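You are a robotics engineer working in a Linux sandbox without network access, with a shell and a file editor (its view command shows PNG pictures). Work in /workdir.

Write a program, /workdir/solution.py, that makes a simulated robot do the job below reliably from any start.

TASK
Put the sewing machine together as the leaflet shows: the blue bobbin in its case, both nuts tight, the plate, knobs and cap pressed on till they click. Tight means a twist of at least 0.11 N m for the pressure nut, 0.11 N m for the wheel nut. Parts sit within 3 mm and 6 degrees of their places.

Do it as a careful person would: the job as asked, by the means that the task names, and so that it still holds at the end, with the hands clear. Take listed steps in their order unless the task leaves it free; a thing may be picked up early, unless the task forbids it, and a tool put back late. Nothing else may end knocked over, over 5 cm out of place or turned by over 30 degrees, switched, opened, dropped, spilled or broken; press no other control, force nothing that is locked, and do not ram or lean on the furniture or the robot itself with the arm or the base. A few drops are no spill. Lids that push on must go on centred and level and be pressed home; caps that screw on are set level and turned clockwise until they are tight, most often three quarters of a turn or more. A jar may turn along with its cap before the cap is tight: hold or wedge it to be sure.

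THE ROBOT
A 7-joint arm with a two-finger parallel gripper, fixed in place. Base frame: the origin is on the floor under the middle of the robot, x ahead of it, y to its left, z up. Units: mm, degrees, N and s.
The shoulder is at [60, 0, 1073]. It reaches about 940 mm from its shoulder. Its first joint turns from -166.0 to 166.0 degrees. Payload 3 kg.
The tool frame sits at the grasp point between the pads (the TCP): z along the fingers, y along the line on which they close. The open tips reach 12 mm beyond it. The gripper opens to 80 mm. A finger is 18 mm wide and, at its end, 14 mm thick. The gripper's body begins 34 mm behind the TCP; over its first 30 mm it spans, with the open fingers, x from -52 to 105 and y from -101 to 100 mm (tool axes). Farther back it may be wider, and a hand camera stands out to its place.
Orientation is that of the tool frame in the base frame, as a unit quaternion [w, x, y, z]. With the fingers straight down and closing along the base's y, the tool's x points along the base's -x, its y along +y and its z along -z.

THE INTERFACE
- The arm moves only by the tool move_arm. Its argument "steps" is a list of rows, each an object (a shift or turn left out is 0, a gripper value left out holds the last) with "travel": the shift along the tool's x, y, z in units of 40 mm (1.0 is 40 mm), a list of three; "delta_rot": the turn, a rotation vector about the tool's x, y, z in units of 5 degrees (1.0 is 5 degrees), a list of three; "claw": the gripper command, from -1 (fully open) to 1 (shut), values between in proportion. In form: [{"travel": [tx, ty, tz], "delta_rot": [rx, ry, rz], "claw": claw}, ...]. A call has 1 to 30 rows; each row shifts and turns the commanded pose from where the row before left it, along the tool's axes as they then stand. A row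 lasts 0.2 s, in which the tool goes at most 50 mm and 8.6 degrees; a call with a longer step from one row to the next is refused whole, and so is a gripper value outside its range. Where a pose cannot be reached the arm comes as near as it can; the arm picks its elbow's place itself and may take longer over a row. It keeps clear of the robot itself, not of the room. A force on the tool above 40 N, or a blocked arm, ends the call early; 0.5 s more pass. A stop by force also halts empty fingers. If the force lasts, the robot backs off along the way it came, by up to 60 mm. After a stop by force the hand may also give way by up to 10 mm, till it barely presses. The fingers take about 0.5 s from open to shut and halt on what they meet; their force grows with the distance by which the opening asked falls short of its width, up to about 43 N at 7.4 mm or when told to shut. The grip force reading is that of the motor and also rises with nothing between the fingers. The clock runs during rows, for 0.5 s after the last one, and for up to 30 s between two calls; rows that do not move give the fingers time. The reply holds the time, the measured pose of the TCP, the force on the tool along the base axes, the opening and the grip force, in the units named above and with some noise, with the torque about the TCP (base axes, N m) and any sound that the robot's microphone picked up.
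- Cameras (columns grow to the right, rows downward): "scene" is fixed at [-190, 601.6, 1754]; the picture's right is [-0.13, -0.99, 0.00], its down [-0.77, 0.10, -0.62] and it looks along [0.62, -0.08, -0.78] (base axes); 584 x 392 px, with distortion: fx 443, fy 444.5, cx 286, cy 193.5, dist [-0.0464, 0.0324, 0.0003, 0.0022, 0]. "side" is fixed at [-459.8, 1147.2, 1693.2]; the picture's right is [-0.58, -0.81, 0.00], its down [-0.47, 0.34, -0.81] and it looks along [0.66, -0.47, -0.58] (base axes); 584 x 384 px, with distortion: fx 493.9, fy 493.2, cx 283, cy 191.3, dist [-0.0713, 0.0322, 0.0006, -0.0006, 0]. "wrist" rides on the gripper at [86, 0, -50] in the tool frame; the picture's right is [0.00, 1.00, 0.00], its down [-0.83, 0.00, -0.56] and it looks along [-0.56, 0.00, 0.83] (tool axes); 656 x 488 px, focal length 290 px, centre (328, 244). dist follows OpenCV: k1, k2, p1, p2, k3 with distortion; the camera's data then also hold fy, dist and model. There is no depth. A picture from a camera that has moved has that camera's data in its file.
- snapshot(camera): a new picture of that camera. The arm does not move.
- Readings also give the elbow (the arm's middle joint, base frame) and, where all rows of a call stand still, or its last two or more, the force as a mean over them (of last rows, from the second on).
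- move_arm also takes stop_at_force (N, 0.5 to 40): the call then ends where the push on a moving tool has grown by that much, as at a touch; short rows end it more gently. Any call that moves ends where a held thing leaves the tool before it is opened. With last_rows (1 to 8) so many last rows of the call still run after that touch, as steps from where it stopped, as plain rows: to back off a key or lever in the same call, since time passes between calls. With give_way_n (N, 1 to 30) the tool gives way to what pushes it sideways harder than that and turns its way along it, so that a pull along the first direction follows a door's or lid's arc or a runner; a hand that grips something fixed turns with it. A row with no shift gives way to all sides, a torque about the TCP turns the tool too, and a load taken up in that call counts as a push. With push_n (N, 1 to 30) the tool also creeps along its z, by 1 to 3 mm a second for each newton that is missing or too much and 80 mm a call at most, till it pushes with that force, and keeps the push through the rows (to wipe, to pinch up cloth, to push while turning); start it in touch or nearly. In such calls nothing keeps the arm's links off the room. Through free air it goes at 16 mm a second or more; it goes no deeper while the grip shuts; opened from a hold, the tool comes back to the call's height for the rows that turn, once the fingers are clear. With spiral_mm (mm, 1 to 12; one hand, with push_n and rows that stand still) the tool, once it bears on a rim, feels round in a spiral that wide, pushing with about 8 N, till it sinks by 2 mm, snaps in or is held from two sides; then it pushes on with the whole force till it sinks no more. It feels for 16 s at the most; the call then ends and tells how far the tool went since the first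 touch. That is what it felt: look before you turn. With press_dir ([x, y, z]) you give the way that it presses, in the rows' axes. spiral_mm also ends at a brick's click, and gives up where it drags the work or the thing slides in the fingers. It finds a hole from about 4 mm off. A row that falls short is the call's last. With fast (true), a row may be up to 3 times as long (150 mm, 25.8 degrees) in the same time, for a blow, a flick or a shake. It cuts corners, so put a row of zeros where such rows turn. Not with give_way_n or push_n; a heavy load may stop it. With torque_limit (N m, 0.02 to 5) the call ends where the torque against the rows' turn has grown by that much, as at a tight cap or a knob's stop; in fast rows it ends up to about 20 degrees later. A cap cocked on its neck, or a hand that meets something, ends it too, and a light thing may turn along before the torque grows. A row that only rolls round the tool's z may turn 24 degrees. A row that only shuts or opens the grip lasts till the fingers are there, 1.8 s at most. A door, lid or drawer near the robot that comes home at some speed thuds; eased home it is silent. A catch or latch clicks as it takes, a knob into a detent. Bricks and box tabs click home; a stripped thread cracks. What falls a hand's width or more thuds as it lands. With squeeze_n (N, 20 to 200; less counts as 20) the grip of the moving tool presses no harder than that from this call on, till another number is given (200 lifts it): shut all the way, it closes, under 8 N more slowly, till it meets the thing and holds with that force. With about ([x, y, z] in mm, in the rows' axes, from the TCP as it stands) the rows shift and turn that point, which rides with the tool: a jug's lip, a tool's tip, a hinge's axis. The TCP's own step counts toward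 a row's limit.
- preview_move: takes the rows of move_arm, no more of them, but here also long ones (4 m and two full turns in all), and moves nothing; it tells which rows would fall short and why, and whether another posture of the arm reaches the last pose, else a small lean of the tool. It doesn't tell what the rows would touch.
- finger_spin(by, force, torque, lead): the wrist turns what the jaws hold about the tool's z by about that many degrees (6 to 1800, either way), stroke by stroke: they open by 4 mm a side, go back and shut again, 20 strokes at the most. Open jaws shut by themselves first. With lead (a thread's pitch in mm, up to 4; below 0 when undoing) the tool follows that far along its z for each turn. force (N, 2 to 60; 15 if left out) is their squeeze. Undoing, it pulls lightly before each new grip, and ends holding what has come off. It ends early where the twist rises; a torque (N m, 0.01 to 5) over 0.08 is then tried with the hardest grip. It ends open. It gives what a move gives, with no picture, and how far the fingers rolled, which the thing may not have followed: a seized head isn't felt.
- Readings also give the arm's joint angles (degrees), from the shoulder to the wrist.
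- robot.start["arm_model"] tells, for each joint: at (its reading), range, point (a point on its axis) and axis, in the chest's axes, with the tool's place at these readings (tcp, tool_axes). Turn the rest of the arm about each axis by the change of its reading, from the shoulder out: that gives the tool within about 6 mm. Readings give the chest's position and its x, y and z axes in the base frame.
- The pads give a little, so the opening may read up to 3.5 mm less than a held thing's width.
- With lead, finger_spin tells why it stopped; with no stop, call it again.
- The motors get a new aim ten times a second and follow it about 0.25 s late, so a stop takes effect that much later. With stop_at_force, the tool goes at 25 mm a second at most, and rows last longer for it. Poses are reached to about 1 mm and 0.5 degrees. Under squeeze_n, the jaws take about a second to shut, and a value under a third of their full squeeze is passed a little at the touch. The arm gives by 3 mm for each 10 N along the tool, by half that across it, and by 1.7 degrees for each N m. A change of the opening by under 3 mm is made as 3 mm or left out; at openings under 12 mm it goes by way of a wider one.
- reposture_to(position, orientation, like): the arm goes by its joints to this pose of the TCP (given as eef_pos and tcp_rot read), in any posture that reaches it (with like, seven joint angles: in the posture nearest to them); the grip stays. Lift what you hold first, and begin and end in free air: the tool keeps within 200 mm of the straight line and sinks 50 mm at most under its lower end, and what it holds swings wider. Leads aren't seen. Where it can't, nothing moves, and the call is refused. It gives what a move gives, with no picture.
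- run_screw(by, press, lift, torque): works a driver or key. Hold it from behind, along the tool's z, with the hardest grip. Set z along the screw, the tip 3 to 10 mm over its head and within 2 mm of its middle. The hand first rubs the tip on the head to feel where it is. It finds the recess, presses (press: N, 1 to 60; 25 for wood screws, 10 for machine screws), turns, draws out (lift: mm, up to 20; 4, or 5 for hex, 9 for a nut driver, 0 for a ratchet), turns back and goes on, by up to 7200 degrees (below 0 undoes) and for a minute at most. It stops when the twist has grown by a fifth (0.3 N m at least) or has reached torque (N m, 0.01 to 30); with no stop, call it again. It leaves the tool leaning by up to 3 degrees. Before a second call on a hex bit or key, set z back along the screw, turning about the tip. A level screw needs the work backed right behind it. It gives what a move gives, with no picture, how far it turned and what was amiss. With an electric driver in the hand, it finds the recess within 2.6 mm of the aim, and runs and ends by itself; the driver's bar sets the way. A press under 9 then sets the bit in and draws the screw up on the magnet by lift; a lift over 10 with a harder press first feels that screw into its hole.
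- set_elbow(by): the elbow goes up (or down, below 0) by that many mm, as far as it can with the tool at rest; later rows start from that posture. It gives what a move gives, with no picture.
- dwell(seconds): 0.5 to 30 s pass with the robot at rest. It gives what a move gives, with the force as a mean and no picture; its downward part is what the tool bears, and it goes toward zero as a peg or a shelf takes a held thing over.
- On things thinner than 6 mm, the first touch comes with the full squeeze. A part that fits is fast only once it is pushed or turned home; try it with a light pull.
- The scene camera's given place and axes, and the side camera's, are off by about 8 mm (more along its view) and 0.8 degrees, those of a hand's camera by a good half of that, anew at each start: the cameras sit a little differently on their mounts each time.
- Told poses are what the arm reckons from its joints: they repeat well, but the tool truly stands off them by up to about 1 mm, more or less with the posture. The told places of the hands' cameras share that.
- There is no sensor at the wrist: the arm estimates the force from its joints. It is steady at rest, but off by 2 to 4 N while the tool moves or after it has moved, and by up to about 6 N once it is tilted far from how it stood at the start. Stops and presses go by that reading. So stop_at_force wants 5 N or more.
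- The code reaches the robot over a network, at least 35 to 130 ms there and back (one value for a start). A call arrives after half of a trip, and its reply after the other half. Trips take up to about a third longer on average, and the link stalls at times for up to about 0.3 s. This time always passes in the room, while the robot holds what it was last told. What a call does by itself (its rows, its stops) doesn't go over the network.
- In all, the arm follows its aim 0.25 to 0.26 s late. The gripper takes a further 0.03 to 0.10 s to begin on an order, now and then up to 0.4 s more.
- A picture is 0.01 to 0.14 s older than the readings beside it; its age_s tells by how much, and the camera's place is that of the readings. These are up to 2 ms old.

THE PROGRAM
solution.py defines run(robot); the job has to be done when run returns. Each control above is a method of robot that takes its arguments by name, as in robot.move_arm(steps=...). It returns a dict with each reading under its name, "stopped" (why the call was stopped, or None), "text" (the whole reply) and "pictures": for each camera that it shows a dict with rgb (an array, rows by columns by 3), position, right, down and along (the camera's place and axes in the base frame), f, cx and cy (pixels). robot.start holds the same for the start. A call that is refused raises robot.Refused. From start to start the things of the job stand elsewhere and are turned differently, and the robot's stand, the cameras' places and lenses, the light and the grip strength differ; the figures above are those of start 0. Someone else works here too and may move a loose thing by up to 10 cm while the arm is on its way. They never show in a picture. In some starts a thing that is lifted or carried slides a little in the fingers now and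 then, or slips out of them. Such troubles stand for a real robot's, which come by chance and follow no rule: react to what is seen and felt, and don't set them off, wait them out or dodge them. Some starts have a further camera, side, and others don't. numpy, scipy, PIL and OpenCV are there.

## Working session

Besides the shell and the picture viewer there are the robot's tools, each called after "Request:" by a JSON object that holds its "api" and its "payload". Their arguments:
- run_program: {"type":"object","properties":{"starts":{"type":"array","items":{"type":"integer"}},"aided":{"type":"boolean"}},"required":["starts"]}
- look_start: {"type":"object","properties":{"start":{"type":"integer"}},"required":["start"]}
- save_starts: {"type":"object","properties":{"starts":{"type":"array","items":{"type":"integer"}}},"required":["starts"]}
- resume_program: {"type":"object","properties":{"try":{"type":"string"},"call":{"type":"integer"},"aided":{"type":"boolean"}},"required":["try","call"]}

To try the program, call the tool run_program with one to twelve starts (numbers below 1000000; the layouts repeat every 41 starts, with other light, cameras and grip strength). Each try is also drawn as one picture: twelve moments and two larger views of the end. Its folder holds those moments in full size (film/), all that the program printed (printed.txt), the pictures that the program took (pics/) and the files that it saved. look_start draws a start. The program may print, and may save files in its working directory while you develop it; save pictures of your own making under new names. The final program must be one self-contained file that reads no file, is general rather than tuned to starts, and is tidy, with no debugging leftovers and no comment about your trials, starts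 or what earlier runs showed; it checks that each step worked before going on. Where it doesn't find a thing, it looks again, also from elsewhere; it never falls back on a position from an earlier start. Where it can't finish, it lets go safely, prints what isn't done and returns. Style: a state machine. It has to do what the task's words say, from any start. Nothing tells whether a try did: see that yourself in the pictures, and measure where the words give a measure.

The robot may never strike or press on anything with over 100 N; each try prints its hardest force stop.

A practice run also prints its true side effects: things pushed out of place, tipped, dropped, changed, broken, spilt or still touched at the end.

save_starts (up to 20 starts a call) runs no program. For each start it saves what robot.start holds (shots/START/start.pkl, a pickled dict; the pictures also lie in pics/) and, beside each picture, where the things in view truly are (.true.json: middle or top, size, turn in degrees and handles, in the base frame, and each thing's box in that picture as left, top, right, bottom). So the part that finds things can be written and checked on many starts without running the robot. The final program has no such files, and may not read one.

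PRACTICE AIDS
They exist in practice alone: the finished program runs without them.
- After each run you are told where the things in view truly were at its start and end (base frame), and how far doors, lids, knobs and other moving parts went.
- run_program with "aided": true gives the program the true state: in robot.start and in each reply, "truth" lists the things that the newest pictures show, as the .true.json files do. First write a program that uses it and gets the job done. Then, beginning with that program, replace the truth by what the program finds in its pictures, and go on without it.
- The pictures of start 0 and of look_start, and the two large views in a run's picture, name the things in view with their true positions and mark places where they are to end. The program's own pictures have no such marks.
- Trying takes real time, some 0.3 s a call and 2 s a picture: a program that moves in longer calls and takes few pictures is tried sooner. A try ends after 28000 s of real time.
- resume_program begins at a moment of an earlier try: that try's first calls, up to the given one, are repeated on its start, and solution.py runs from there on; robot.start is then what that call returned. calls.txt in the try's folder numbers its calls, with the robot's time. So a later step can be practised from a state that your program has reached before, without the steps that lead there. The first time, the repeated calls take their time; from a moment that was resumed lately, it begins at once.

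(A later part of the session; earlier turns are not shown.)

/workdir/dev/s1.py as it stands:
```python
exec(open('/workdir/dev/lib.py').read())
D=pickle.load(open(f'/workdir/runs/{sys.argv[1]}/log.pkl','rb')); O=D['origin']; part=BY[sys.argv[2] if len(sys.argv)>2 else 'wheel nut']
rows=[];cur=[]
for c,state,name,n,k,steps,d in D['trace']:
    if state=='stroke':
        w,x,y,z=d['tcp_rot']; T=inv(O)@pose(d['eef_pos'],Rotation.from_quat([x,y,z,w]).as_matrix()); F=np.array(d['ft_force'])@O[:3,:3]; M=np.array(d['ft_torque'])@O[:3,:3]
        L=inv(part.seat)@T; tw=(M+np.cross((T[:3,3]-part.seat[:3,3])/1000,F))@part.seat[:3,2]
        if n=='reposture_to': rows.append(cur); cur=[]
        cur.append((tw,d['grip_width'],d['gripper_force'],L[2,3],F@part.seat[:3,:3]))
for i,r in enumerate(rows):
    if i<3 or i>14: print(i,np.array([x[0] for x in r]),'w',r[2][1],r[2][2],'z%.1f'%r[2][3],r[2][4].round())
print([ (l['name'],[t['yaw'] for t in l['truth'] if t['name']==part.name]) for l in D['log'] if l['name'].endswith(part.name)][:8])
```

Request:
{"api": "run_program", "payload": {"starts": [8,16,18,19,20,21], "aided": true}}

```text
start 8: the program ran to its end; ended at 1549 s after 936 calls; force stops 0; side effects: none; picture: runs/030_start8/film.png
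truly, at the start (base frame, mm): bobbin case middle [410.0, 321.0, 738.0], turned -12.0 degrees; wound bobbin middle [338.0, 621.0, 736.0], turned -72.0 degrees; presser spring middle [471.0, 184.0, 740.0], turned -120.0 degrees; hand wheel middle [804.0, 131.0, 748.0], turned 68.0 degrees; thread reel middle [450.0, 232.0, 752.0], turned 179.0 degrees; empty bobbin middle [252.0, 715.0, 736.0], turned 113.0 degrees; cover plate middle [241.0, 488.0, 738.0], turned -120.0 degrees; pressure nut middle [288.0, 418.0, 737.0], turned -126.0 degrees; tension knob middle [614.0, 42.0, 740.0], turned -99.0 degrees; stitch knob middle [577.0, 150.0, 741.0], turned 107.0 degrees; wheel nut middle [712.0, -49.0, 738.0], turned -91.0 degrees; reel cap middle [675.0, 177.0, 737.0], turned 129.0 degrees; sewing machine middle [544.0, 410.0, 872.0], turned -45.0 degrees
truly, at the end (base frame, mm): bobbin case middle [428.0, 510.0, 773.0], turned -72.0 degrees; wound bobbin middle [428.0, 509.0, 775.0], turned -102.0 degrees; presser spring middle [493.0, 469.0, 972.0], turned -75.0 degrees; hand wheel middle [672.0, 283.0, 930.0], turned 45.0 degrees; thread reel middle [562.0, 392.0, 980.0], turned -151.0 degrees; empty bobbin middle [628.0, 326.0, 976.0], turned 83.0 degrees; cover plate middle [428.0, 510.0, 790.0], turned 135.0 degrees; pressure nut middle [494.0, 469.0, 989.0], turned -155.0 degrees; tension knob middle [464.0, 437.0, 895.0], turned -45.0 degrees; stitch knob middle [592.0, 295.0, 855.0], turned 135.0 degrees; wheel nut middle [691.0, 264.0, 930.0], turned -135.0 degrees; reel cap middle [562.0, 392.0, 1010.0], turned 111.0 degrees; sewing machine middle [544.0, 410.0, 872.0], turned -45.0 degrees
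wheel nut: it does not come tight
The machine is put together.

start 16: the program ran to its end; ended at 1256 s after 793 calls; force stops 0; side effects: none; picture: runs/030_start16/film.png
truly, at the start (base frame, mm): bobbin case middle [616.0, 323.0, 738.0], turned 37.0 degrees; wound bobbin middle [691.0, 190.0, 736.0], turned 95.0 degrees; presser spring middle [442.0, -178.0, 740.0], turned -76.0 degrees; hand wheel middle [743.0, -441.0, 748.0], turned -64.0 degrees; thread reel middle [475.0, 133.0, 752.0], turned -12.0 degrees; empty bobbin middle [459.0, 267.0, 736.0], turned 35.0 degrees; cover plate middle [580.0, 181.0, 738.0], turned 144.0 degrees; pressure nut middle [511.0, -77.0, 737.0], turned 13.0 degrees; tension knob middle [524.0, -205.0, 740.0], turned 156.0 degrees; stitch knob middle [464.0, -134.0, 741.0], turned 179.0 degrees; wheel nut middle [502.0, -8.0, 738.0], turned -33.0 degrees; reel cap middle [568.0, -419.0, 737.0], turned -168.0 degrees
truly, at the end (base frame, mm): bobbin case middle [663.0, 58.0, 773.0], turned 7.0 degrees; wound bobbin middle [663.0, 57.0, 775.0], turned 65.0 degrees; presser spring middle [680.0, -17.0, 972.0], turned -16.0 degrees; hand wheel middle [675.0, -275.0, 930.0], turned 0.0 degrees; thread reel middle [675.0, -121.0, 980.0], turned 3.0 degrees; empty bobbin middle [675.0, -213.0, 976.0], turned -56.0 degrees; cover plate middle [663.0, 58.0, 790.0], turned 90.0 degrees; pressure nut middle [681.0, -17.0, 989.0], turned -17.0 degrees; tension knob middle [637.0, -19.0, 895.0], turned -90.0 degrees; stitch knob middle [628.0, -210.0, 855.0], turned 90.0 degrees; wheel nut middle [675.0, -302.0, 930.0], turned 0.0 degrees; reel cap middle [675.0, -120.0, 1010.0], turned -167.0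 degrees; sewing machine middle [675.0, -95.0, 872.0], turned -90.0 degrees
wheel nut: the arm was stopped on its way: the held thing left the too
The machine is put together.

start 18: the program ran to its end; ended at 1281 s after 780 calls; force stops 0; side effects: none; picture: runs/030_start18/film.png
truly, at the start (base frame, mm): bobbin case middle [336.0, 355.0, 738.0], turned 167.0 degrees; wound bobbin middle [384.0, 299.0, 736.0], turned 95.0 degrees; presser spring middle [231.0, 624.0, 740.0], turned 39.0 degrees; hand wheel middle [768.0, 65.0, 748.0], turned 108.0 degrees; thread reel middle [666.0, 145.0, 752.0], turned 68.0 degrees; empty bobbin middle [294.0, 538.0, 736.0], turned -81.0 degrees; cover plate middle [322.0, 602.0, 738.0], turned -27.0 degrees; pressure nut middle [493.0, 252.0, 737.0], turned 15.0 degrees; tension knob middle [425.0, 332.0, 740.0], turned -22.0 degrees; stitch knob middle [514.0, 140.0, 741.0], turned 130.0 degrees; wheel nut middle [594.0, 51.0, 738.0], turned 40.0 degrees; reel cap middle [645.0, -22.0, 737.0], turned -110.0 degrees; sewing machine middle [544.0, 410.0, 872.0], turned -45.0 degrees
truly, at the end (base frame, mm): bobbin case middle [429.0, 510.0, 773.0], turned 122.0 degrees; wound bobbin middle [429.0, 510.0, 775.0], turned 51.0 degrees; presser spring middle [494.0, 470.0, 972.0], turned 39.0 degrees; hand wheel middle [672.0, 283.0, 930.0], turned -136.0 degrees; thread reel middle [563.0, 392.0, 980.0], turned 83.0 degrees; empty bobbin middle [628.0, 327.0, 976.0], turned -96.0 degrees; cover plate middle [428.0, 510.0, 790.0], turned -45.0 degrees; pressure nut middle [493.0, 470.0, 989.0], turned 14.0 degrees; tension knob middle [464.0, 437.0, 895.0], turned 135.0 degrees; stitch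 knob middle [592.0, 296.0, 855.0], turned -45.0 degrees; wheel nut middle [691.0, 264.0, 930.0], turned 45.0 degrees; reel cap middle [562.0, 393.0, 1010.0], turned -87.0 degrees; sewing machine middle [544.0, 410.0, 872.0], turned -45.0 degrees
stitch knob: the arm was stopped on its way: the held thing left the t
The machine is put together.

start 19: the program ran to its end; ended at 1218 s after 716 calls; force stops 0; side effects: none; picture: runs/030_start19/film.png
truly, at the start (base frame, mm): bobbin case middle [169.0, 680.0, 738.0], turned 126.0 degrees; wound bobbin middle [216.0, 703.0, 736.0], turned -28.0 degrees; presser spring middle [400.0, 725.0, 740.0], turned -157.0 degrees; hand wheel middle [810.0, 309.0, 748.0], turned -90.0 degrees; thread reel middle [543.0, 236.0, 752.0], turned 112.0 degrees; empty bobbin middle [174.0, 552.0, 736.0], turned -77.0 degrees; cover plate middle [278.0, 747.0, 738.0], turned -40.0 degrees; pressure nut middle [377.0, 398.0, 737.0], turned -14.0 degrees; tension knob middle [271.0, 517.0, 740.0], turned -18.0 degrees; stitch knob middle [354.0, 463.0, 741.0], turned -19.0 degrees; wheel nut middle [742.0, 156.0, 738.0], turned -37.0 degrees; reel cap middle [420.0, 280.0, 737.0], turned -136.0 degrees
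truly, at the end (base frame, mm): bobbin case middle [429.0, 580.0, 773.0], turned 82.0 degrees; wound bobbin middle [429.0, 579.0, 775.0], turned -59.0 degrees; presser spring middle [494.0, 541.0, 972.0], turned 157.0 degrees; hand wheel middle [672.0, 354.0, 930.0], turned -135.0 degrees; thread reel middle [563.0, 463.0, 980.0], turned 158.0 degrees; empty bobbin middle [628.0, 398.0, 976.0], turned -107.0 degrees; cover plate middle [428.0, 581.0, 790.0], turned 135.0 degrees; pressure nut middle [494.0, 540.0, 989.0], turned -43.0 degrees; tension knob middle [464.0, 508.0, 895.0], turned -45.0 degrees; stitch knob middle [593.0, 366.0, 855.0], turned 135.0 degrees; wheel nut middle [691.0, 335.0, 930.0], turned 45.0 degrees; reel cap middle [562.0, 463.0, 1010.0], turned -106.0 degrees; sewing machine middle [545.0, 481.0, 872.0], turned -45.0 degrees
The machine is put together.

start 20: the program ran to its end; ended at 1119 s after 575 calls; force stops 0; side effects: none; picture: runs/030_start20/film.png
truly, at the start (base frame, mm): bobbin case middle [173.0, 718.0, 738.0], turned 88.0 degrees; wound bobbin middle [113.0, 550.0, 736.0], turned -67.0 degrees; presser spring middle [379.0, 279.0, 740.0], turned 74.0 degrees; hand wheel middle [631.0, 200.0, 748.0], turned -74.0 degrees; thread reel middle [697.0, 59.0, 752.0], turned 162.0 degrees; empty bobbin middle [208.0, 555.0, 736.0], turned -125.0 degrees; cover plate middle [288.0, 675.0, 738.0], turned 76.0 degrees; pressure nut middle [187.0, 616.0, 737.0], turned -143.0 degrees; tension knob middle [412.0, 242.0, 740.0], turned 31.0 degrees; stitch knob middle [286.0, 372.0, 741.0], turned -113.0 degrees; wheel nut middle [639.0, 22.0, 738.0], turned 132.0 degrees; reel cap middle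 [516.0, 126.0, 737.0], turned -48.0 degrees; sewing machine middle [438.0, 445.0, 872.0], turned -45.0 degrees
truly, at the end (base frame, mm): bobbin case middle [323.0, 545.0, 773.0], turned 42.0 degrees; wound bobbin middle [322.0, 545.0, 775.0], turned -127.0 degrees; presser spring middle [388.0, 505.0, 972.0], turned 43.0 degrees; hand wheel middle [566.0, 318.0, 930.0], turned -135.0 degrees; thread reel middle [456.0, 428.0, 980.0], turned 115.0 degrees; empty bobbin middle [522.0, 362.0, 976.0], turned -110.0 degrees; cover plate middle [322.0, 545.0, 790.0], turned 135.0 degrees; pressure nut middle [388.0, 505.0, 989.0], turned -157.0 degrees; tension knob middle [358.0, 473.0, 895.0], turned -45.0 degrees; stitch knob middle [486.0, 331.0, 855.0], turned -45.0 degrees; wheel nut middle [585.0, 299.0, 930.0], turned 45.0 degrees; reel cap middle [456.0, 428.0, 1010.0], turned -19.0 degrees; sewing machine middle [438.0, 445.0, 872.0], turned -45.0 degrees
empty bobbin: it is no longer where it was
thread reel: a move was stopped: stopped in row 7: the held thing left
thread reel: the arm was stopped on its way: the held thing left the t
The machine is put together.

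start 21: the program ran to its end; ended at 964 s after 459 calls; force stops 0; side effects: none; picture: runs/030_start21/film.png
truly, at the start (base frame, mm): bobbin case middle [148.0, 797.0, 738.0], turned 102.0 degrees; wound bobbin middle [46.0, 734.0, 736.0], turned 107.0 degrees; presser spring middle [262.0, 785.0, 740.0], turned -45.0 degrees; hand wheel middle [731.0, 399.0, 748.0], turned -6.0 degrees; thread reel middle [534.0, 249.0, 752.0], turned 34.0 degrees; empty bobbin middle [215.0, 814.0, 736.0], turned 41.0 degrees; cover plate middle [134.0, 672.0, 738.0], turned 93.0 degrees; pressure nut middle [256.0, 462.0, 737.0], turned -17.0 degrees; tension knob middle [188.0, 518.0, 740.0], turned -121.0 degrees; stitch knob middle [338.0, 363.0, 741.0], turned 64.0 degrees; wheel nut middle [562.0, 310.0, 738.0], turned 60.0 degrees; reel cap middle [627.0, 200.0, 737.0], turned -173.0 degrees; sewing machine middle [403.0, 552.0, 872.0], turned -45.0 degrees
truly, at the end (base frame, mm): bobbin case middle [287.0, 651.0, 773.0], turned 27.0 degrees; wound bobbin middle [286.0, 652.0, 775.0], turned 61.0 degrees; presser spring middle [352.0, 611.0, 972.0], turned -105.0 degrees; hand wheel middle [530.0, 424.0, 930.0], turned 45.0 degrees; thread reel middle [421.0, 534.0, 980.0], turned 79.0 degrees; empty bobbin middle [487.0, 468.0, 976.0], turned -34.0 degrees; cover plate middle [286.0, 651.0, 790.0], turned 135.0 degrees; pressure nut middle [352.0, 611.0, 989.0], turned -16.0 degrees; tension knob middle [323.0, 579.0, 895.0], turned -45.0 degrees; stitch knob middle [451.0, 437.0, 855.0], turned -45.0 degrees; wheel nut middle [549.0, 405.0, 930.0], turned 45.0 degrees; reel cap middle [421.0, 534.0, 1010.0], turned -113.0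 degrees; sewing machine middle [403.0, 552.0, 872.0], turned -45.0 degrees
tension knob: it is no longer where it was
hand wheel: it is not seen in its place
The machine is put together.
```

```bash
cd /workdir; grep -h "survey" runs/030*/spy.txt | cut -c1-130; grep -A9 TROUBLE runs/030_start8/spy.txt | cut -c1-150; python3 dev/s1.py 030_start8 | awk 'NR<3||NR>14' | sed 's/  */ /g' | cut -c1-90 | awk 'NR<3||NR%2==0' | head -32; grep -h -B1 -A2 "TROUBLE" runs/030_start21/spy.txt | tail -4 | cut -c1-150
```

```text
#29 survey  [674.68 -96.19 730.02] found 12 [ 0.   -0.02 -0.    0.02  0.02 -0.01  0.01]
#32 survey  [545.88 409.59 730.35] found 12 [ 0.   -0.    0.03 -0.01 -0.03  0.01 -0.03]
#34 survey  [545.66 480.63 730.54] found 12 [ 0.    0.02  0.02 -0.04  0.02  0.03 -0.01]
#27 survey  [438.88 445.48 730.64] found 12 [-0.    0.01 -0.02 -0.03 -0.02 -0.    0.02]
#27 survey  [404.41 550.73 730.02] found 12 [-0.    0.   -0.08 -0.08 -0.01  0.01  0.04]
#32 survey  [544.81 409.67 729.16] found 12 [-0.   -0.09  0.16  0.11 -0.01 -0.24 -0.23]
   TROUBLE stroke it does not come tight 1333.2 
#778 back_off wheel nut 
   !moved wheel nut [257.   0. 201.] -> [206.   0. 201.] tilt 90 in search_seat
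#789 search_seat wheel nut [-0.22 -0.16  0.44] 0.42 3v true [ 0.84 -0.27  0.37] 90
#789 choose wheel nut lean 15 direct cost 5.3
#800 grasp wheel nut w30.9 g33.2
#801 insert wheel nut h-0.5 F[ 1.3  -4.81 -0.85] off[0. 0.]
#827 stroke wheel nut 
#838 verify wheel nut [-1.08  0.16  0.64] 0.45 2v true [ 0.84 -0.27  0.37] 90
#838 choose empty bobbin lean 0 direct cost 0.5
0 [0.3 0.29 0.23 0.2 0.22] w 31.2 32.9 z25.1 [ 1. -6. 2.]
1 [ 0.22 0.2 0.06 0.18 -0. 0.04 0.27] w 31.8 19.8 z24.2 [ 1. -3. -1.]
27 [ 0.17 0.16 0.15 0.04 -0.02 -0.02 0.22] w 30.9 19.5 z18.9 [-1. -3. -1.]
29 [ 0.36 0.38 0.1 -0.01 -0.03 -0.05 0.18] w 31.2 19.5 z19.3 [ 1. -5. -2.]
31 [0.25 0.25 0.1 0.1 0.02 0.02 0.26] w 30.9 19.7 z17.9 [ 1. -3. -1.]
33 [0.29 0.26 0.09 0.04 0. 0.01 0.2 ] w 30.9 19.7 z18.1 [ 1. -2. 0.]
35 [0.08 0.14 0.25 0.1 0.13 0.15 0.16] w 30.9 21.9 z17.1 [ 1. -1. -1.]
37 [0.19 0.19 0.3 0.14 0.18 0.11 0.11] w 31.2 18.6 z18.1 [-0. -2. 0.]
39 [0.25 0.26 0.27 0.19 0.29 0.09 0.15] w 31.2 18.5 z18.0 [ 1. -5. 0.]
41 [0.28 0.3 0.24 0.18 0.3 0.15 0.17] w 31.2 23.8 z17.9 [ 3. -5. 0.]
43 [ 0.11 0.12 0.49 0.22 0.11 -0.06 0.19] w 30.9 32.8 z17.9 [ 1. -3. -0.]
45 [0.3 0.29 0.34 0.21 0.49 0.2 0.16] w 30.9 32.8 z17.9 [ 1. -3. 0.]
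47 [0.24 0.26 0.35 0.21 0.29 0.09 0.29] w 30.9 33.1 z18.0 [ 1. -3. -2.]
49 [0.24 0.24 0.44 0.15 0.4 0.13 0.22] w 30.9 32.9 z17.7 [-0. -2. -2.]
51 [0.22 0.13 0.49 0.13 0.25 0.03 0.23] w 30.9 32.5 z18.1 [ 1. -2. -1.]
53 [0.25 0.23 0.41 0.02 0.22 0.01 0.32] w 30.9 32.9 z18.0 [-0. -6. -1.]
55 [0.28 0.25 0.47 0.09 0.28 0.09 0.25] w 30.9 33.0 z17.9 [ 0. -4. 1.]
57 [0.2 0.15 0.4 0.16 0.28 0.03 0.31] w 30.9 33.3 z17.3 [ 2. -3. -1.]
59 [ 0.13 0.16 0.34 0.15 0.23 -0.07 0.24] w 30.9 33.3 z17.8 [ 0. -2. -2.]
61 [-0.01 -0.04 0.26 0.2 0.15 -0.06 0.3 ] w 30.9 32.6 z18.3 [ 0. -5. -0.]
63 [0.22 0.24 0.43 0.22 0.33 0.12 0.36] w 31.5 33.0 z16.3 [-0. -3. -0.]
65 [0.4 0.4 0.46 0.33 0.31 0.19 0.34] w 31.5 25.2 z16.2 [-0. -5. -3.]
#311 verify hand wheel [-1.16 -0.9  -2.74] 0.47 2v true [-0.02  0.39 -0.88] 90
   TROUBLE verify it is not seen in its place 594.1 (0.47, array([-1.2, -0.9, -4.7]), 53)
#311 back_off hand wheel 
#322 search_seat hand wheel [-0.76 -0.22  0.66] 0.39 3v true [-0.02  0.39 -0.88] 90
```

```bash
cd /workdir; ls; wc -l src/*; cat src/j_job.py
```

```text
dev
pics
runs
shots
solution.py
src
src_v1
src_v2
src_v3
start0
   77 src/a_head.py
  185 src/b_model.py
  177 src/c_kin.py
  185 src/d_arm.py
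  122 src/e_view.py
  136 src/f_machine.py
  110 src/g_outline.py
  155 src/h_finder.py
  224 src/i_plan.py
  511 src/j_job.py
 1882 total


# ---------------------------------------------------------------- the job

# Where the camera stands, what it looks at, and which way is up in its picture.
OVERVIEW = (0, -120, 540), (0, -30, 0), (0, -1, 0)
FRONT_LEFT = (-110, -215, 340), (-30, -20, 60), (0, 1, 0)
FRONT_RIGHT = (130, -215, 340), (40, -20, 60), (0, 1, 0)
SURVEY = (
    ((-190, -110, 420), (-170, -30, 0), (-1, -0.3, 0)),
    FRONT_LEFT,
    FRONT_RIGHT,
    ((220, -100, 420), (190, -20, 0), (1, -0.3, 0)),
    ((30, -10, 440), (10, -20, 0), (0, 1, 0)),
    ((20, -200, 340), (20, -60, 55), (0, -1, 0)),
)
BEHIND = (
    ((-160, 110, 430), (-120, 120, 0), (0, 1, 0)),
    ((180, 110, 430), (160, 120, 0), (0, 1, 0)),
)
SWINGS = (30, -30, 0, 60, -60)  # of the first joint, to look for the machine
TOUCH = 8.0         # N, clear of the noise in the force reading
PRESS = 33.0        # N, at most, to make a part click
TIGHT = 0.18        # N m, with a margin over what the task asks
TIGHT_ENOUGH = 0.14  # N m, once a nut has had more turns than its thread is long
ATTEMPTS = 10       # for one part, before the job is given up


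class Job:
    """The state machine: each state is a method that returns the next state, or None at the end."""

    def __init__(self, robot):
        self.robot = robot
        self.arm = Arm(robot)
        self.calibration = self.arm.calibration
        self.plan = Planner(self.arm)
        self.located = False    # whether the arm works in the machine's frame
        self.surveyed = []      # the views of the survey
        self.part = None        # the part being worked on
        self.grip = None
        self.hold = None        # its pose in the tool's frame, while it hangs in the fingers
        self.line = None        # its seat, turned and shifted to where it is being put on
        self.caught = False     # whether a thread or a click has taken it
        self.refuge = None      # a free pose to back off to, while the hand is close to something
        self.fastened = set()
        self.last_seen = {}
        self.attempts = Counter()

    def run(self):
        state = self.find_machine
        while state:
            try:
                state = state()
            except (Trouble, self.robot.Refused) as trouble:
                state = self.after_setback(trouble)

    def after_setback(self, trouble):
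        print(f"{self.part.name if self.part else 'machine'}: {trouble}")
        self.attempts[self.part] += 1
        return self.give_up if self.attempts[self.part] > ATTEMPTS + 3 else self.back_off

    # ------------------------------------------------------------ what is known

    @property
    def to_do(self):
        return [part for part in PARTS if part not in self.plan.mounted]

    @property
    def missing(self):
        return [part for part in self.to_do if part not in self.plan.loose]

    @property
    def screens(self):
        return SCREENS + self.plan.solids(but=self.part)

    def holding(self):
        return self.hold is not None and -4 < self.arm.opening - self.grip.width < 2

    def keep_hold(self):
        if not self.holding():
            raise Trouble("it is not in the fingers")

    def height(self):
        """How far the held part is over its seat."""
        return (inv(self.line) @ self.arm.tool @ self.hold)[2, 3]

    def over_seat(self, height, angle=0.0):
        """The tool pose that has the held part on its axis, that high and turned by that angle."""
        return self.line @ pose(Z * height) @ turn(Z * angle) @ inv(self.hold)

    def line_up(self, tool):
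        """Take the line along which the part goes on from where it is at this tool pose."""
        local = inv(self.part.seat) @ tool @ self.hold
        self.line = self.part.seat @ pose(local[:3, 3] * (1, 1, 0)) @ turn(Z * np.degrees(np.arctan2(local[1, 0], local[0, 0])))

    def take_off_map(self, part):
        T = self.plan.loose.pop(part)
        self.last_seen[part] = T[:3, 3]
        return T

    def forget_the_moved(self, view):
        """Drop from the map the parts on the table whose places the view shows bare."""
        for part, T in list(self.plan.loose.items()):
            middle = carry(T, part.middle)
            points = middle * (1, 1, 0) + CIRCLE * 0.6 * min(part.radius, 25, 5 + part.height / 2) + Z * 2
            odd = oddness([view], points, SCREENS + self.plan.solids(but=part))
            if not supports(middle, BED_HEIGHT, 0) and middle[2] < BED_HEIGHT and (odd < 0.5).mean() > 0.7:
                self.take_off_map(part)

    # ------------------------------------------------------------ looking

    def snap(self):
        self.arm.send([{}])
        picture = self.robot.snapshot(camera="wrist")["pictures"]["wrist"]
        return self.calibration.settle(View(picture, self.arm.reading), self.arm.origin)

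    def look(self, eye, target, up):
        """A list with the view from this outlook; empty if the camera cannot get there."""
        rolls = np.array([0, 20, -20, 45, -45, 90, -90, 180])
        ahead = unit(np.subtract(target, eye))
        tracks = [[self.calibration.tool_for(eye, target, carry(turn(ahead * roll), up))] for roll in rolls]
        way = self.plan.best_way(tracks, np.vstack([HAND, fingers(80)]), self.plan.obstacles() + [TABLE], 20, np.abs(rolls) / 12)
        if not way:
            return []
        self.travel(way)
        view = self.snap()
        view.earlier = next((earlier for earlier in self.surveyed if norm(earlier.eye - view.eye) < 15), None)
        return [view]

    def look_round(self, target):
        """Up to three close views of a place, from well apart."""
        views, screens = [], SCREENS + self.plan.solids()
        bearings = sorted(CIRCLE[::2], key=lambda out: out @ (target - self.arm.kinematics.shoulder))
        for away, out in product((190, 270, 380), bearings):
            sight = unit(out + Z * 1.3)
            eye = target + sight * away
            fresh = len(views) < 3 and all(unit(view.eye - target) @ sight < 0.8 for view in views)
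            if fresh and not any(solid.hides(eye, target + sight * 15) for solid in screens):
                views += self.look(eye, target, out)
        return views

    def examine(self, place, radius):
        """Look closely at something that is not on the map, and put it there if it is one of the parts."""
        views = self.look_round(place + Z * 8)
        score, part, T = identify(views, place, radius, self.to_do, self.missing, SCREENS + self.plan.solids())
        if score > 0.29:
            self.plan.loose[part] = T

    def in_seat(self, part, views, highest):
        """How far over its seat the views show a part, or None if they do not."""
        T, score = fit_outline(views, part, part.seat @ pose(Z * highest / 2), (1, 1, highest / 2 + 4, 0, 0, 0))
        height = (inv(part.seat) @ T)[2, 3]
        return height if height > -2.7 and score > (0.52 if part is BLUE_BOBBIN else 0.36) else None

    # ------------------------------------------------------------ small moves

    def travel(self, way):
        self.arm.travel(way.track[0], way.joints, self.plan.obstacles() + [TABLE])

    def slide(self, *goals, **options):
        """A move on which nothing should be met."""
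        stopped = self.arm.glide(*goals, **options)
        if stopped:
            raise Trouble(f"a move was stopped: {stopped}")

    def feel(self, goal, pace=2):
        """Move on until something is really touched; one stop by force may be noise."""
        for _ in range(5):
            before = self.arm.tool[:3, 3]
            stopped = self.arm.glide(goal, pace=pace, stop_at_force=TOUCH)
            if not stopped or norm(self.arm.tool[:3, 3] - before) < 1.2 or self.arm.opening < 3:
                return
            pace = 2

    def feel_for_hole(self):
        along = -self.part.seat[:3, 2] @ self.arm.tool[:3, :3]
        self.arm.send([{}] * 3, push_n=10, spiral_mm=4, press_dir=along.tolist())
        self.arm.aim = self.arm.tool
        self.keep_hold()
        self.line_up(self.arm.tool)

    def let_go(self, room):
        self.arm.open_to(self.grip.width + room)
        self.hold = None
        self.arm.unload()

    def retreat(self):
        if self.refuge is not None:
            self.slide(self.refuge, pace=10)
            self.refuge = None

    # ------------------------------------------------------------ states: finding things

    def spot(self, views):
        """The machine's rough pose in the base frame."""
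        shoulder = carry(self.arm.origin, self.arm.kinematics.shoulder)
        score, origin = max((spot_machine(view, shoulder) for view in views), key=lambda spot: spot[0], default=(0, None))
        if score < 0.4:
            raise Trouble("it is not seen")
        return origin

    def find_machine(self):
        """Spot the machine in the first pictures; after a setback, swing the arm aside and take new ones."""
        pictures = self.robot.start["pictures"]
        if self.attempts[None] > len(SWINGS):
            return self.report
        if self.attempts[None]:
            q = np.array([SWINGS[self.attempts[None] - 1], *self.robot.start["joint angles"][1:]])
            self.arm.travel(self.arm.kinematics.forward(q)[0], q, self.plan.obstacles() if self.located else [])
            pictures = {camera: self.robot.snapshot(camera=camera)["pictures"][camera] for camera in pictures}
        self.arm.work_in(self.spot(map(View, pictures.values())))
        self.located = True
        return self.survey

    def survey(self):
        """Measure the camera's mount and the machine's pose, and map the parts round it."""
        self.calibration.error = self.calibration.error * 0
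        views = self.look(*OVERVIEW)
        rough = self.spot([self.calibration.settle(view, np.eye(4)) for view in views])
        self.arm.work_in(calibrate(views, self.calibration, rough))
        for outlook in SURVEY:
            views += self.look(*outlook)
        self.arm.work_in(calibrate(views, self.calibration, self.arm.origin))
        self.plan.loose, self.surveyed = find_parts(views, self.to_do, SCREENS), views
        return self.search

    def search(self):
        """Look for the parts that are not on the map, first round the place where one was last seen."""
        if not self.missing:
            return self.choose
        near = self.last_seen.get(self.missing[0], np.zeros(3)) * (1, 1, 0)
        toward = carry(turn(Z * self.arm.dice.normal(0, 15)), unit((self.arm.kinematics.shoulder - near) * (1, 1, 0)))
        nearby = [(near + carry(turn(Z * angle), toward) * 130 + Z * 340, near, -toward) for angle in (0, 80, -80)]
        views, examined = [], []
        for outlooks in (nearby, (OVERVIEW, *SURVEY), BEHIND):
            for view in (view for outlook in outlooks for view in self.look(*outlook)):
                views.append(view)
                self.forget_the_moved(view)
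            found = suspects(views, self.missing, SCREENS + self.plan.solids(margin=5))
            for place, radius in [one for one in found if all(norm(one[0] - other) > 10 for other in examined)][:len(self.missing) + 2]:
                examined.append(place)
                self.examine(place, radius)
                if not self.missing:
                    return self.choose
        return self.choose

    def search_seat(self):
        """If the part was let go or lost at its seat, see whether it is there."""
        part = self.part
        if part in self.missing and part in self.last_seen and norm(carry(inv(part.seat), self.last_seen[part])[:2]) < 60:
            height = self.in_seat(part, self.look_round(carry(part.seat, Z * (part.height + 8))), part.entry)
            if height is not None and height < 3 and (part in self.fastened or part.fixing in ("drop", "slide")):
                self.plan.mounted.append(part)
            elif height is not None:
                self.plan.loose[part] = part.seat @ pose(Z * height)
        return self.search

    def choose(self):
        """The next part of the leaflet and the grip to take it by, or a part that has to be moved first."""
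        if not self.to_do or self.attempts[self.to_do[0]] > ATTEMPTS:
            return self.finish
        self.part = self.to_do[0]
        if self.part in self.missing:
            self.attempts[self.part] += 2
            raise Trouble("it is not found")
        if self.part is WHEEL and self.choose_aside(self.plan.shut_in_by_wheel()):
            return self.approach
        self.grip = self.plan.next_grip(self.part)
        if self.grip or self.choose_aside(self.plan.in_the_way(self.part)):
            return self.approach
        self.take_off_map(self.part)
        self.attempts[self.part] += 2
        raise Trouble("the hand cannot get at it")

    def choose_aside(self, parts):
        """Choose the first of the parts that can be taken, to move it out of the way."""
        for part in parts:
            grip = self.attempts[part] < ATTEMPTS / 2 and self.plan.shifting_grip(part, self.plan.loose[part], self.plan.obstacles(part))
            if grip:
                self.part, self.grip = part, grip
                return True
        return False

    # ------------------------------------------------------------ states: taking a part

    def approach(self):
        part, grip, expected = self.part, self.grip, self.plan.loose[self.part]
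        self.travel(grip.way)
        self.arm.open_to(grip.opening)
        view = self.snap()
        self.forget_the_moved(view)
        freedom = (0, 0, 2, 0, 0, 0) if on_its_axis(part, expected) else level_freedom(part, expected, 7)
        T, score = fit_outline([view], part, expected, freedom, self.screens)
        if score < 0.22 and part in self.plan.loose:
            self.take_off_map(part)
        if part in self.missing:
            raise Trouble("it is no longer where it was")
        self.plan.loose[part] = T
        grip.way.track = T @ inv(expected) @ grip.way.track
        return self.grasp

    def grasp(self):
        self.refuge, above, goal = self.grip.way.track
        self.slide(above, pace=15)
        self.feel(goal, pace=5)
        part, T = self.part, self.take_off_map(self.part)
        if (self.arm.tool[:3, 3] - goal[:3, 3]) @ unit(above[:3, 3] - goal[:3, 3]) > 2:
            raise Trouble("the fingers met something on their way to it")
        view = self.snap()
        here, nearby = (fit_outline([view], part, T, level_freedom(part, T, reach, 0), self.screens)[1] for reach in (3, 12))
        if here < max(0.12, 0.55 * nearby):
            raise Trouble("it is not between the fingers")
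        self.arm.shut()
        self.hold, self.caught = self.grip.hold, False
        if slant_of(T) == 90:
            self.grip.width = max(self.arm.opening, min(part.height, 2 * part.radius))
        self.keep_hold()
        self.arm.load, self.arm.lever = balls_of(part, self.hold), np.cross(Y, self.hold[:3, 2]) * (part is WHEEL)
        if on_its_axis(part, T):
            self.line_up(goal)
            return self.insert
        return self.lift

    def lift(self):
        self.slide(self.refuge, pace=8)
        self.refuge = None
        self.keep_hold()
        return self.bring if self.grip.mount else self.set_down

    def set_down(self):
        """Put the held part on a free place from which it is easy to take."""
        self.attempts[self.part] += 1
        way = self.plan.handy_place(self.part, self.hold, self.grip)
        self.travel(way)
        self.keep_hold()
        self.refuge, above, goal = way.track
        self.slide(above, pace=10)
        self.feel(pose(Z * -6) @ goal)
        self.keep_hold()
        self.let_go(SLACK)
        self.last_seen[self.part] = goal[:3, 3]
        self.retreat()
        return self.search

    # ------------------------------------------------------------ states: mounting it

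    def bring(self):
        self.travel(self.grip.mount)
        self.keep_hold()
        self.line_up(self.grip.mount.track[0])
        return self.aim

    def aim(self):
        """See whether the part has slid or swung between the pads, and bring it before its seat."""
        part, view = self.part, self.snap()
        expected, level = view.tool @ self.hold, abs(part.seat[2, 2]) < 0.5
        _, as_taken = fit_outline([view], part, expected, (1, 0, 1, 0, 0, 0))
        T, score = fit_outline([view], part, expected, (7 * level, 0, 10, 0, 9 * level, 0), step=1.2)
        if score > as_taken + (0.07 if level else -0.01):
            self.hold = between(self.hold, inv(view.tool) @ T, 0.8 if level else 1)
        slid = inv(self.grip.hold) @ self.hold
        if max(score, as_taken) < 0.17:
            raise Trouble("it does not sit right in the fingers")
        if part.fixing == "screw" and max(abs(slid[0, 3]), abs(slid[2, 3]) / 2, norm(turn_of(slid)) / 2) > 2:
            raise Trouble("it has slid too far in the fingers to be turned")
        self.refuge = self.over_seat(part.entry + STANDOFF)
        self.slide(self.over_seat(part.entry + 7), pace=12)
        return self.insert

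    def insert(self):
        part = self.part
        self.arm.sounds.clear()
        for attempt in range(3):
            if attempt:
                self.feel_for_hole()
            self.feel(self.over_seat(part.rest if part.fixing == "drop" else min(part.rest, self.height()) - 5))
            self.keep_hold()
            if self.height() < part.rest + 3:
                return {"click": self.press, "screw": self.screw}.get(part.fixing, self.release)
        raise Trouble(f"it stops {self.height() - part.rest:.0f} mm short")

    def clicked(self):
        """Whether the last sound of a catch was that of one taking."""
        return [sound for sound in self.arm.sounds if sound in ("snap", "pop")][-1:] == ["snap"]

    def press(self):
        for attempt in range(3):
            if attempt:
                self.slide(self.over_seat(self.height() + 4), pace=2)
                self.feel(self.over_seat(-6))
                self.feel_for_hole()
            if not self.clicked():
                self.arm.glide(self.over_seat(self.height() - 14), pace=1, stop_at_force=PRESS)
            self.caught = self.clicked()
            self.slide(self.over_seat(self.height()), pace=2)
            if self.clicked():
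                self.fastened.add(self.part)
                return self.release
            self.keep_hold()
        raise Trouble("it does not click")

    def screw(self):
        self.slide(self.over_seat(self.height() - 0.7), pace=1)
        self.caught = True
        return self.spin if is_axial(self.grip.hold) else self.stroke

    def spin(self):
        """Run the nut down with the wrist, till the twist asked for is met twice in a row near the thread's end."""
        pitch, height, posture = PITCHES[self.part], self.height(), self.arm.joints
        thread = min(height, self.part.rest) / pitch
        top, bottom = self.over_seat(height + 0.7), self.over_seat(max(height + 0.7 - self.part.rest, 0))
        turns, stops = 0.0, 0
        for _ in range(14):
            reply = self.robot.finger_spin(by=540, force=15, torque=TIGHT if turns < thread + 3 else TIGHT_ENOUGH, lead=pitch)
            turns += reply["fingers rolled"] / 360
            stops = stops + 1 if "twist" in str(self.arm.note(reply)) and turns > thread - 2 else 0
            self.arm.reposture(between(top, bottom, min(turns / max(thread, 1), 1)), posture)
            if stops == 2:
                self.fastened.add(self.part)
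                return self.release
        raise Trouble("it does not come tight")

    def stroke(self):
        """Turn the nut by swinging a leaning hand round its axis; at the thread's end, squeeze harder till it is tight."""
        pitch, height, axis = PITCHES[self.part], self.height() - 0.7, self.part.seat[:3, 2]
        swing = norm(turn_of(inv(self.grip.mount.track[2]) @ self.grip.mount.track[-1]))
        angle, squeeze, posture, twists = 0.0, 24, None, []
        while squeeze < 70:
            readings = []
            for end in np.linspace(angle, -swing, 4)[1:]:
                helix = [self.over_seat(max(height + (a - angle) / 360 * pitch, -0.3), a) for a in np.linspace(angle, end, 5)[1:]]
                self.slide(*helix, swing=8)
                height, angle = height + (end - angle) / 360 * pitch, end
                lever = (self.arm.tool[:3, 3] - self.part.seat[:3, 3]) / 1000
                readings.append((self.arm.torque + np.cross(lever, self.arm.force)) @ axis)
            twists.append(np.mean(readings))
            self.arm.open_to(self.part.width + 8)
            twist = np.mean(twists[-4:]) - np.mean(twists[:15]) * (len(twists) > 19)
            if height < 0 and len(twists) >= 4 and twist > (TIGHT if squeeze < 50 else TIGHT_ENOUGH):
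                self.fastened.add(self.part)
                return self.release
            self.slide(*[self.over_seat(max(height, -0.3), a) for a in np.linspace(-swing, swing, 13)[1:]], swing=8)
            angle, posture = swing, self.arm.joints if posture is None else posture
            self.arm.reposture(self.over_seat(max(height, -0.3), angle), posture)
            squeeze += 2 * (height < -pitch)
            self.arm.shut(squeeze)
            self.keep_hold()
        raise Trouble("it does not come tight")

    def release(self):
        self.let_go(5 if self.part.fixing == "drop" else 8)
        self.last_seen[self.part] = self.part.seat[:3, 3]
        self.refuge = pose(self.part.seat[:3, 2] * (self.part.entry + STANDOFF)) @ self.arm.aim
        self.retreat()
        return self.verify

    def verify(self):
        """See that the part sits in its place, and whether the machine has shifted."""
        part = self.part
        self.plan.loose[part] = part.seat
        views = [self.snap()]
        self.arm.open_to(60)
        views += self.look(*(FRONT_LEFT if part.seat[0, 3] < 50 else FRONT_RIGHT))
        self.take_off_map(part)
        shift = machine_in(views[-1])
        if shift is not None and norm(carry(shift, DIAMONDS) - DIAMONDS, axis=1).max() > 1:
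            self.plan.loose = {other: inv(shift) @ T for other, T in self.plan.loose.items()}
            self.arm.work_in(self.arm.origin @ shift)
            views = [self.calibration.settle(view, self.arm.origin) for view in views]
        self.forget_the_moved(views[-1])
        height = self.in_seat(part, views, 4)
        if height is None or height > 3:
            raise Trouble("it is not seen in its place")
        self.plan.mounted.append(part)
        print(f"{part.name}: in place")
        return self.search

    # ------------------------------------------------------------ states: setbacks and the end

    def back_off(self):
        """Get clear, with the part if it is still free in the fingers."""
        if self.holding() and not self.caught:
            self.retreat()
            return self.set_down
        if self.hold is not None:
            self.last_seen[self.part] = self.arm.tool[:3, 3]
            self.let_go(8)
        self.retreat()
        return self.search_seat if self.part else self.find_machine

    def give_up(self):
        """Lower what the hand still holds till it rests on something, let go, and lift the hand."""
        with suppress(Trouble, self.robot.Refused):
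            if self.holding() and not self.caught:
                self.refuge = self.arm.aim
                self.feel(pose(-Z * self.arm.aim[2, 3]) @ self.arm.aim)
            if self.hold is not None:
                self.let_go(8)
            self.retreat()
        return self.report

    def finish(self):
        self.look(*OVERVIEW)
        return self.report

    def report(self):
        print("Not done: " + ", ".join(part.name for part in self.to_do) if self.to_do else "The machine is put together.")


def run(robot):
    Job(robot).run()
```

```bash
cd /workdir; cat dev/s1.py; python3 dev/s1.py 030_start8 | head -80
```

```text
exec(open('/workdir/dev/lib.py').read())
D=pickle.load(open(f'/workdir/runs/{sys.argv[1]}/log.pkl','rb')); O=D['origin']; part=BY[sys.argv[2] if len(sys.argv)>2 else 'wheel nut']
rows=[];cur=[]
for c,state,name,n,k,steps,d in D['trace']:
    if state=='stroke':
        w,x,y,z=d['tcp_rot']; T=inv(O)@pose(d['eef_pos'],Rotation.from_quat([x,y,z,w]).as_matrix()); F=np.array(d['ft_force'])@O[:3,:3]; M=np.array(d['ft_torque'])@O[:3,:3]
        L=inv(part.seat)@T; tw=(M+np.cross((T[:3,3]-part.seat[:3,3])/1000,F))@part.seat[:3,2]
        if n=='reposture_to': rows.append(cur); cur=[]
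        cur.append((tw,d['grip_width'],d['gripper_force'],L[2,3],F@part.seat[:3,:3]))
for i,r in enumerate(rows):
    if i<3 or i>14: print(i,np.array([x[0] for x in r]),'w',r[2][1],r[2][2],'z%.1f'%r[2][3],r[2][4].round())
print([ (l['name'],[t['yaw'] for t in l['truth'] if t['name']==part.name]) for l in D['log'] if l['name'].endswith(part.name)][:8])
0 [0.3  0.29 0.23 0.2  0.22] w 31.2 32.9 z25.1 [ 1. -6.  2.]
1 [ 0.22  0.2   0.06  0.18 -0.    0.04  0.27] w 31.8 19.8 z24.2 [ 1. -3. -1.]
2 [0.27 0.29 0.16 0.13 0.18 0.18 0.33] w 31.5 19.5 z24.4 [ 1. -4. -1.]
15 [0.26 0.3  0.22 0.21 0.18 0.16 0.07] w 31.5 19.4 z21.6 [ 3. -2. -1.]
16 [0.14 0.19 0.21 0.12 0.13 0.14 0.25] w 31.5 20.0 z21.1 [-0. -3. -1.]
17 [0.26 0.2  0.25 0.07 0.1  0.12 0.24] w 31.5 19.8 z20.9 [ 0. -4. -4.]
18 [0.25 0.24 0.21 0.2  0.04 0.06 0.26] w 31.5 19.7 z21.3 [-0. -3. -1.]
19 [ 0.22  0.23  0.13  0.08 -0.01  0.01  0.21] w 31.2 19.9 z20.9 [-0. -3. -2.]
20 [0.26 0.24 0.18 0.08 0.01 0.02 0.22] w 31.2 19.4 z20.5 [-1. -3. -2.]
21 [0.22 0.21 0.19 0.07 0.13 0.18 0.29] w 31.2 19.2 z20.5 [ 1. -3. -2.]
22 [ 0.3   0.25  0.07  0.09 -0.    0.04  0.26] w 30.9 22.4 z19.8 [ 0. -3. -2.]
23 [0.27 0.27 0.17 0.13 0.06 0.08 0.22] w 30.9 21.8 z20.5 [ 1. -4. -2.]
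24 [ 0.23  0.21  0.12 -0.02  0.05  0.08  0.27] w 30.9 19.6 z19.4 [ 0. -5. -2.]
25 [0.31 0.31 0.08 0.2  0.19 0.19 0.13] w 30.9 19.3 z20.1 [ 0. -3. -3.]
26 [ 0.11  0.06  0.08  0.1  -0.07 -0.04  0.18] w 31.2 20.3 z19.4 [ 0. -3. -1.]
27 [ 0.17  0.16  0.15  0.04 -0.02 -0.02  0.22] w 30.9 19.5 z18.9 [-1. -3. -1.]
28 [ 0.22  0.2   0.11  0.06 -0.01 -0.03  0.35] w 30.9 19.1 z19.3 [-0. -2. -3.]
29 [ 0.36  0.38  0.1  -0.01 -0.03 -0.05  0.18] w 31.2 19.5 z19.3 [ 1. -5. -2.]
30 [ 0.22  0.2   0.03  0.06 -0.04 -0.04  0.27] w 30.9 20.0 z18.4 [ 4. -3. -2.]
31 [0.25 0.25 0.1  0.1  0.02 0.02 0.26] w 30.9 19.7 z17.9 [ 1. -3. -1.]
32 [ 0.16  0.18  0.17 -0.07  0.07  0.07  0.27] w 31.2 19.6 z18.2 [-0. -2. -3.]
33 [0.29 0.26 0.09 0.04 0.   0.01 0.2 ] w 30.9 19.7 z18.1 [ 1. -2.  0.]
34 [0.21 0.24 0.08 0.19 0.04 0.07 0.05] w 30.9 19.7 z18.0 [ 1. -3. -2.]
35 [0.08 0.14 0.25 0.1  0.13 0.15 0.16] w 30.9 21.9 z17.1 [ 1. -1. -1.]
36 [ 0.17  0.18 -0.02  0.15  0.11 -0.06  0.18] w 30.9 19.9 z17.4 [ 1. -4. -2.]
37 [0.19 0.19 0.3  0.14 0.18 0.11 0.11] w 31.2 18.6 z18.1 [-0. -2.  0.]
38 [0.14 0.16 0.3  0.24 0.2  0.09 0.19] w 31.2 18.3 z18.2 [ 1. -6.  0.]
39 [0.25 0.26 0.27 0.19 0.29 0.09 0.15] w 31.2 18.5 z18.0 [ 1. -5.  0.]
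40 [0.14 0.14 0.17 0.12 0.34 0.25 0.32] w 31.2 18.3 z18.1 [ 1. -4. -0.]
41 [0.28 0.3  0.24 0.18 0.3  0.15 0.17] w 31.2 23.8 z17.9 [ 3. -5.  0.]
42 [0.17 0.19 0.16 0.05 0.34 0.08 0.1 ] w 31.2 24.0 z17.4 [ 1. -2. -2.]
43 [ 0.11  0.12  0.49  0.22  0.11 -0.06  0.19] w 30.9 32.8 z17.9 [ 1. -3. -0.]
44 [ 0.13  0.19  0.44  0.3   0.22 -0.01  0.28] w 30.9 32.4 z18.1 [ 1. -7.  1.]
45 [0.3  0.29 0.34 0.21 0.49 0.2  0.16] w 30.9 32.8 z17.9 [ 1. -3.  0.]
46 [0.16 0.13 0.29 0.11 0.18 0.08 0.24] w 30.9 32.2 z17.9 [ 0. -3. -2.]
47 [0.24 0.26 0.35 0.21 0.29 0.09 0.29] w 30.9 33.1 z18.0 [ 1. -3. -2.]
48 [ 0.31  0.3   0.44  0.13  0.25 -0.01  0.26] w 30.9 32.5 z17.4 [ 0. -2. -2.]
49 [0.24 0.24 0.44 0.15 0.4  0.13 0.22] w 30.9 32.9 z17.7 [-0. -2. -2.]
50 [ 0.22  0.25  0.33  0.17  0.22 -0.08  0.22] w 30.9 32.9 z17.9 [-0. -3.  0.]
51 [0.22 0.13 0.49 0.13 0.25 0.03 0.23] w 30.9 32.5 z18.1 [ 1. -2. -1.]
52 [0.2  0.16 0.29 0.13 0.3  0.08 0.26] w 30.9 33.4 z17.6 [ 1. -3. -2.]
53 [0.25 0.23 0.41 0.02 0.22 0.01 0.32] w 30.9 32.9 z18.0 [-0. -6. -1.]
54 [ 0.33  0.32  0.34  0.09  0.21 -0.1   0.27] w 30.9 33.2 z17.4 [ 0. -3. -2.]
55 [0.28 0.25 0.47 0.09 0.28 0.09 0.25] w 30.9 33.0 z17.9 [ 0. -4.  1.]
56 [ 0.27  0.27  0.3  -0.02  0.24  0.    0.09] w 30.9 32.9 z16.9 [ 2. -4. -3.]
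57 [0.2  0.15 0.4  0.16 0.28 0.03 0.31] w 30.9 33.3 z17.3 [ 2. -3. -1.]
58 [0.29 0.3  0.39 0.03 0.27 0.   0.17] w 30.9 32.8 z17.3 [ 0. -3. -1.]
59 [ 0.13  0.16  0.34  0.15  0.23 -0.07  0.24] w 30.9 33.3 z17.8 [ 0. -2. -2.]
60 [ 0.26  0.23  0.5   0.29  0.19  0.04 -0.04] w 30.9 32.7 z18.0 [ 1. -1. -1.]
61 [-0.01 -0.04  0.26  0.2   0.15 -0.06  0.3 ] w 30.9 32.6 z18.3 [ 0. -5. -0.]
62 [0.28 0.27 0.43 0.14 0.25 0.02 0.23] w 30.9 32.8 z17.9 [ 1. -1. -1.]
63 [0.22 0.24 0.43 0.22 0.33 0.12 0.36] w 31.5 33.0 z16.3 [-0. -3. -0.]
64 [0.38 0.37 0.4  0.41 0.24 0.16 0.38] w 31.8 23.2 z15.9 [ 0. -4. -2.]
65 [0.4  0.4  0.46 0.33 0.31 0.19 0.34] w 31.5 25.2 z16.2 [-0. -5. -3.]
[('approach wheel nut', [-91.0]), ('grasp wheel nut', [-91.0]), ('aim wheel nut', [-122.0]), ('search_seat wheel nut', [-135.0]), ('search_seat wheel nut', [-135.0]), ('search_seat wheel nut', [-135.0]), ('approach wheel nut', [-135.0]), ('grasp wheel nut', [-135.0])]
```

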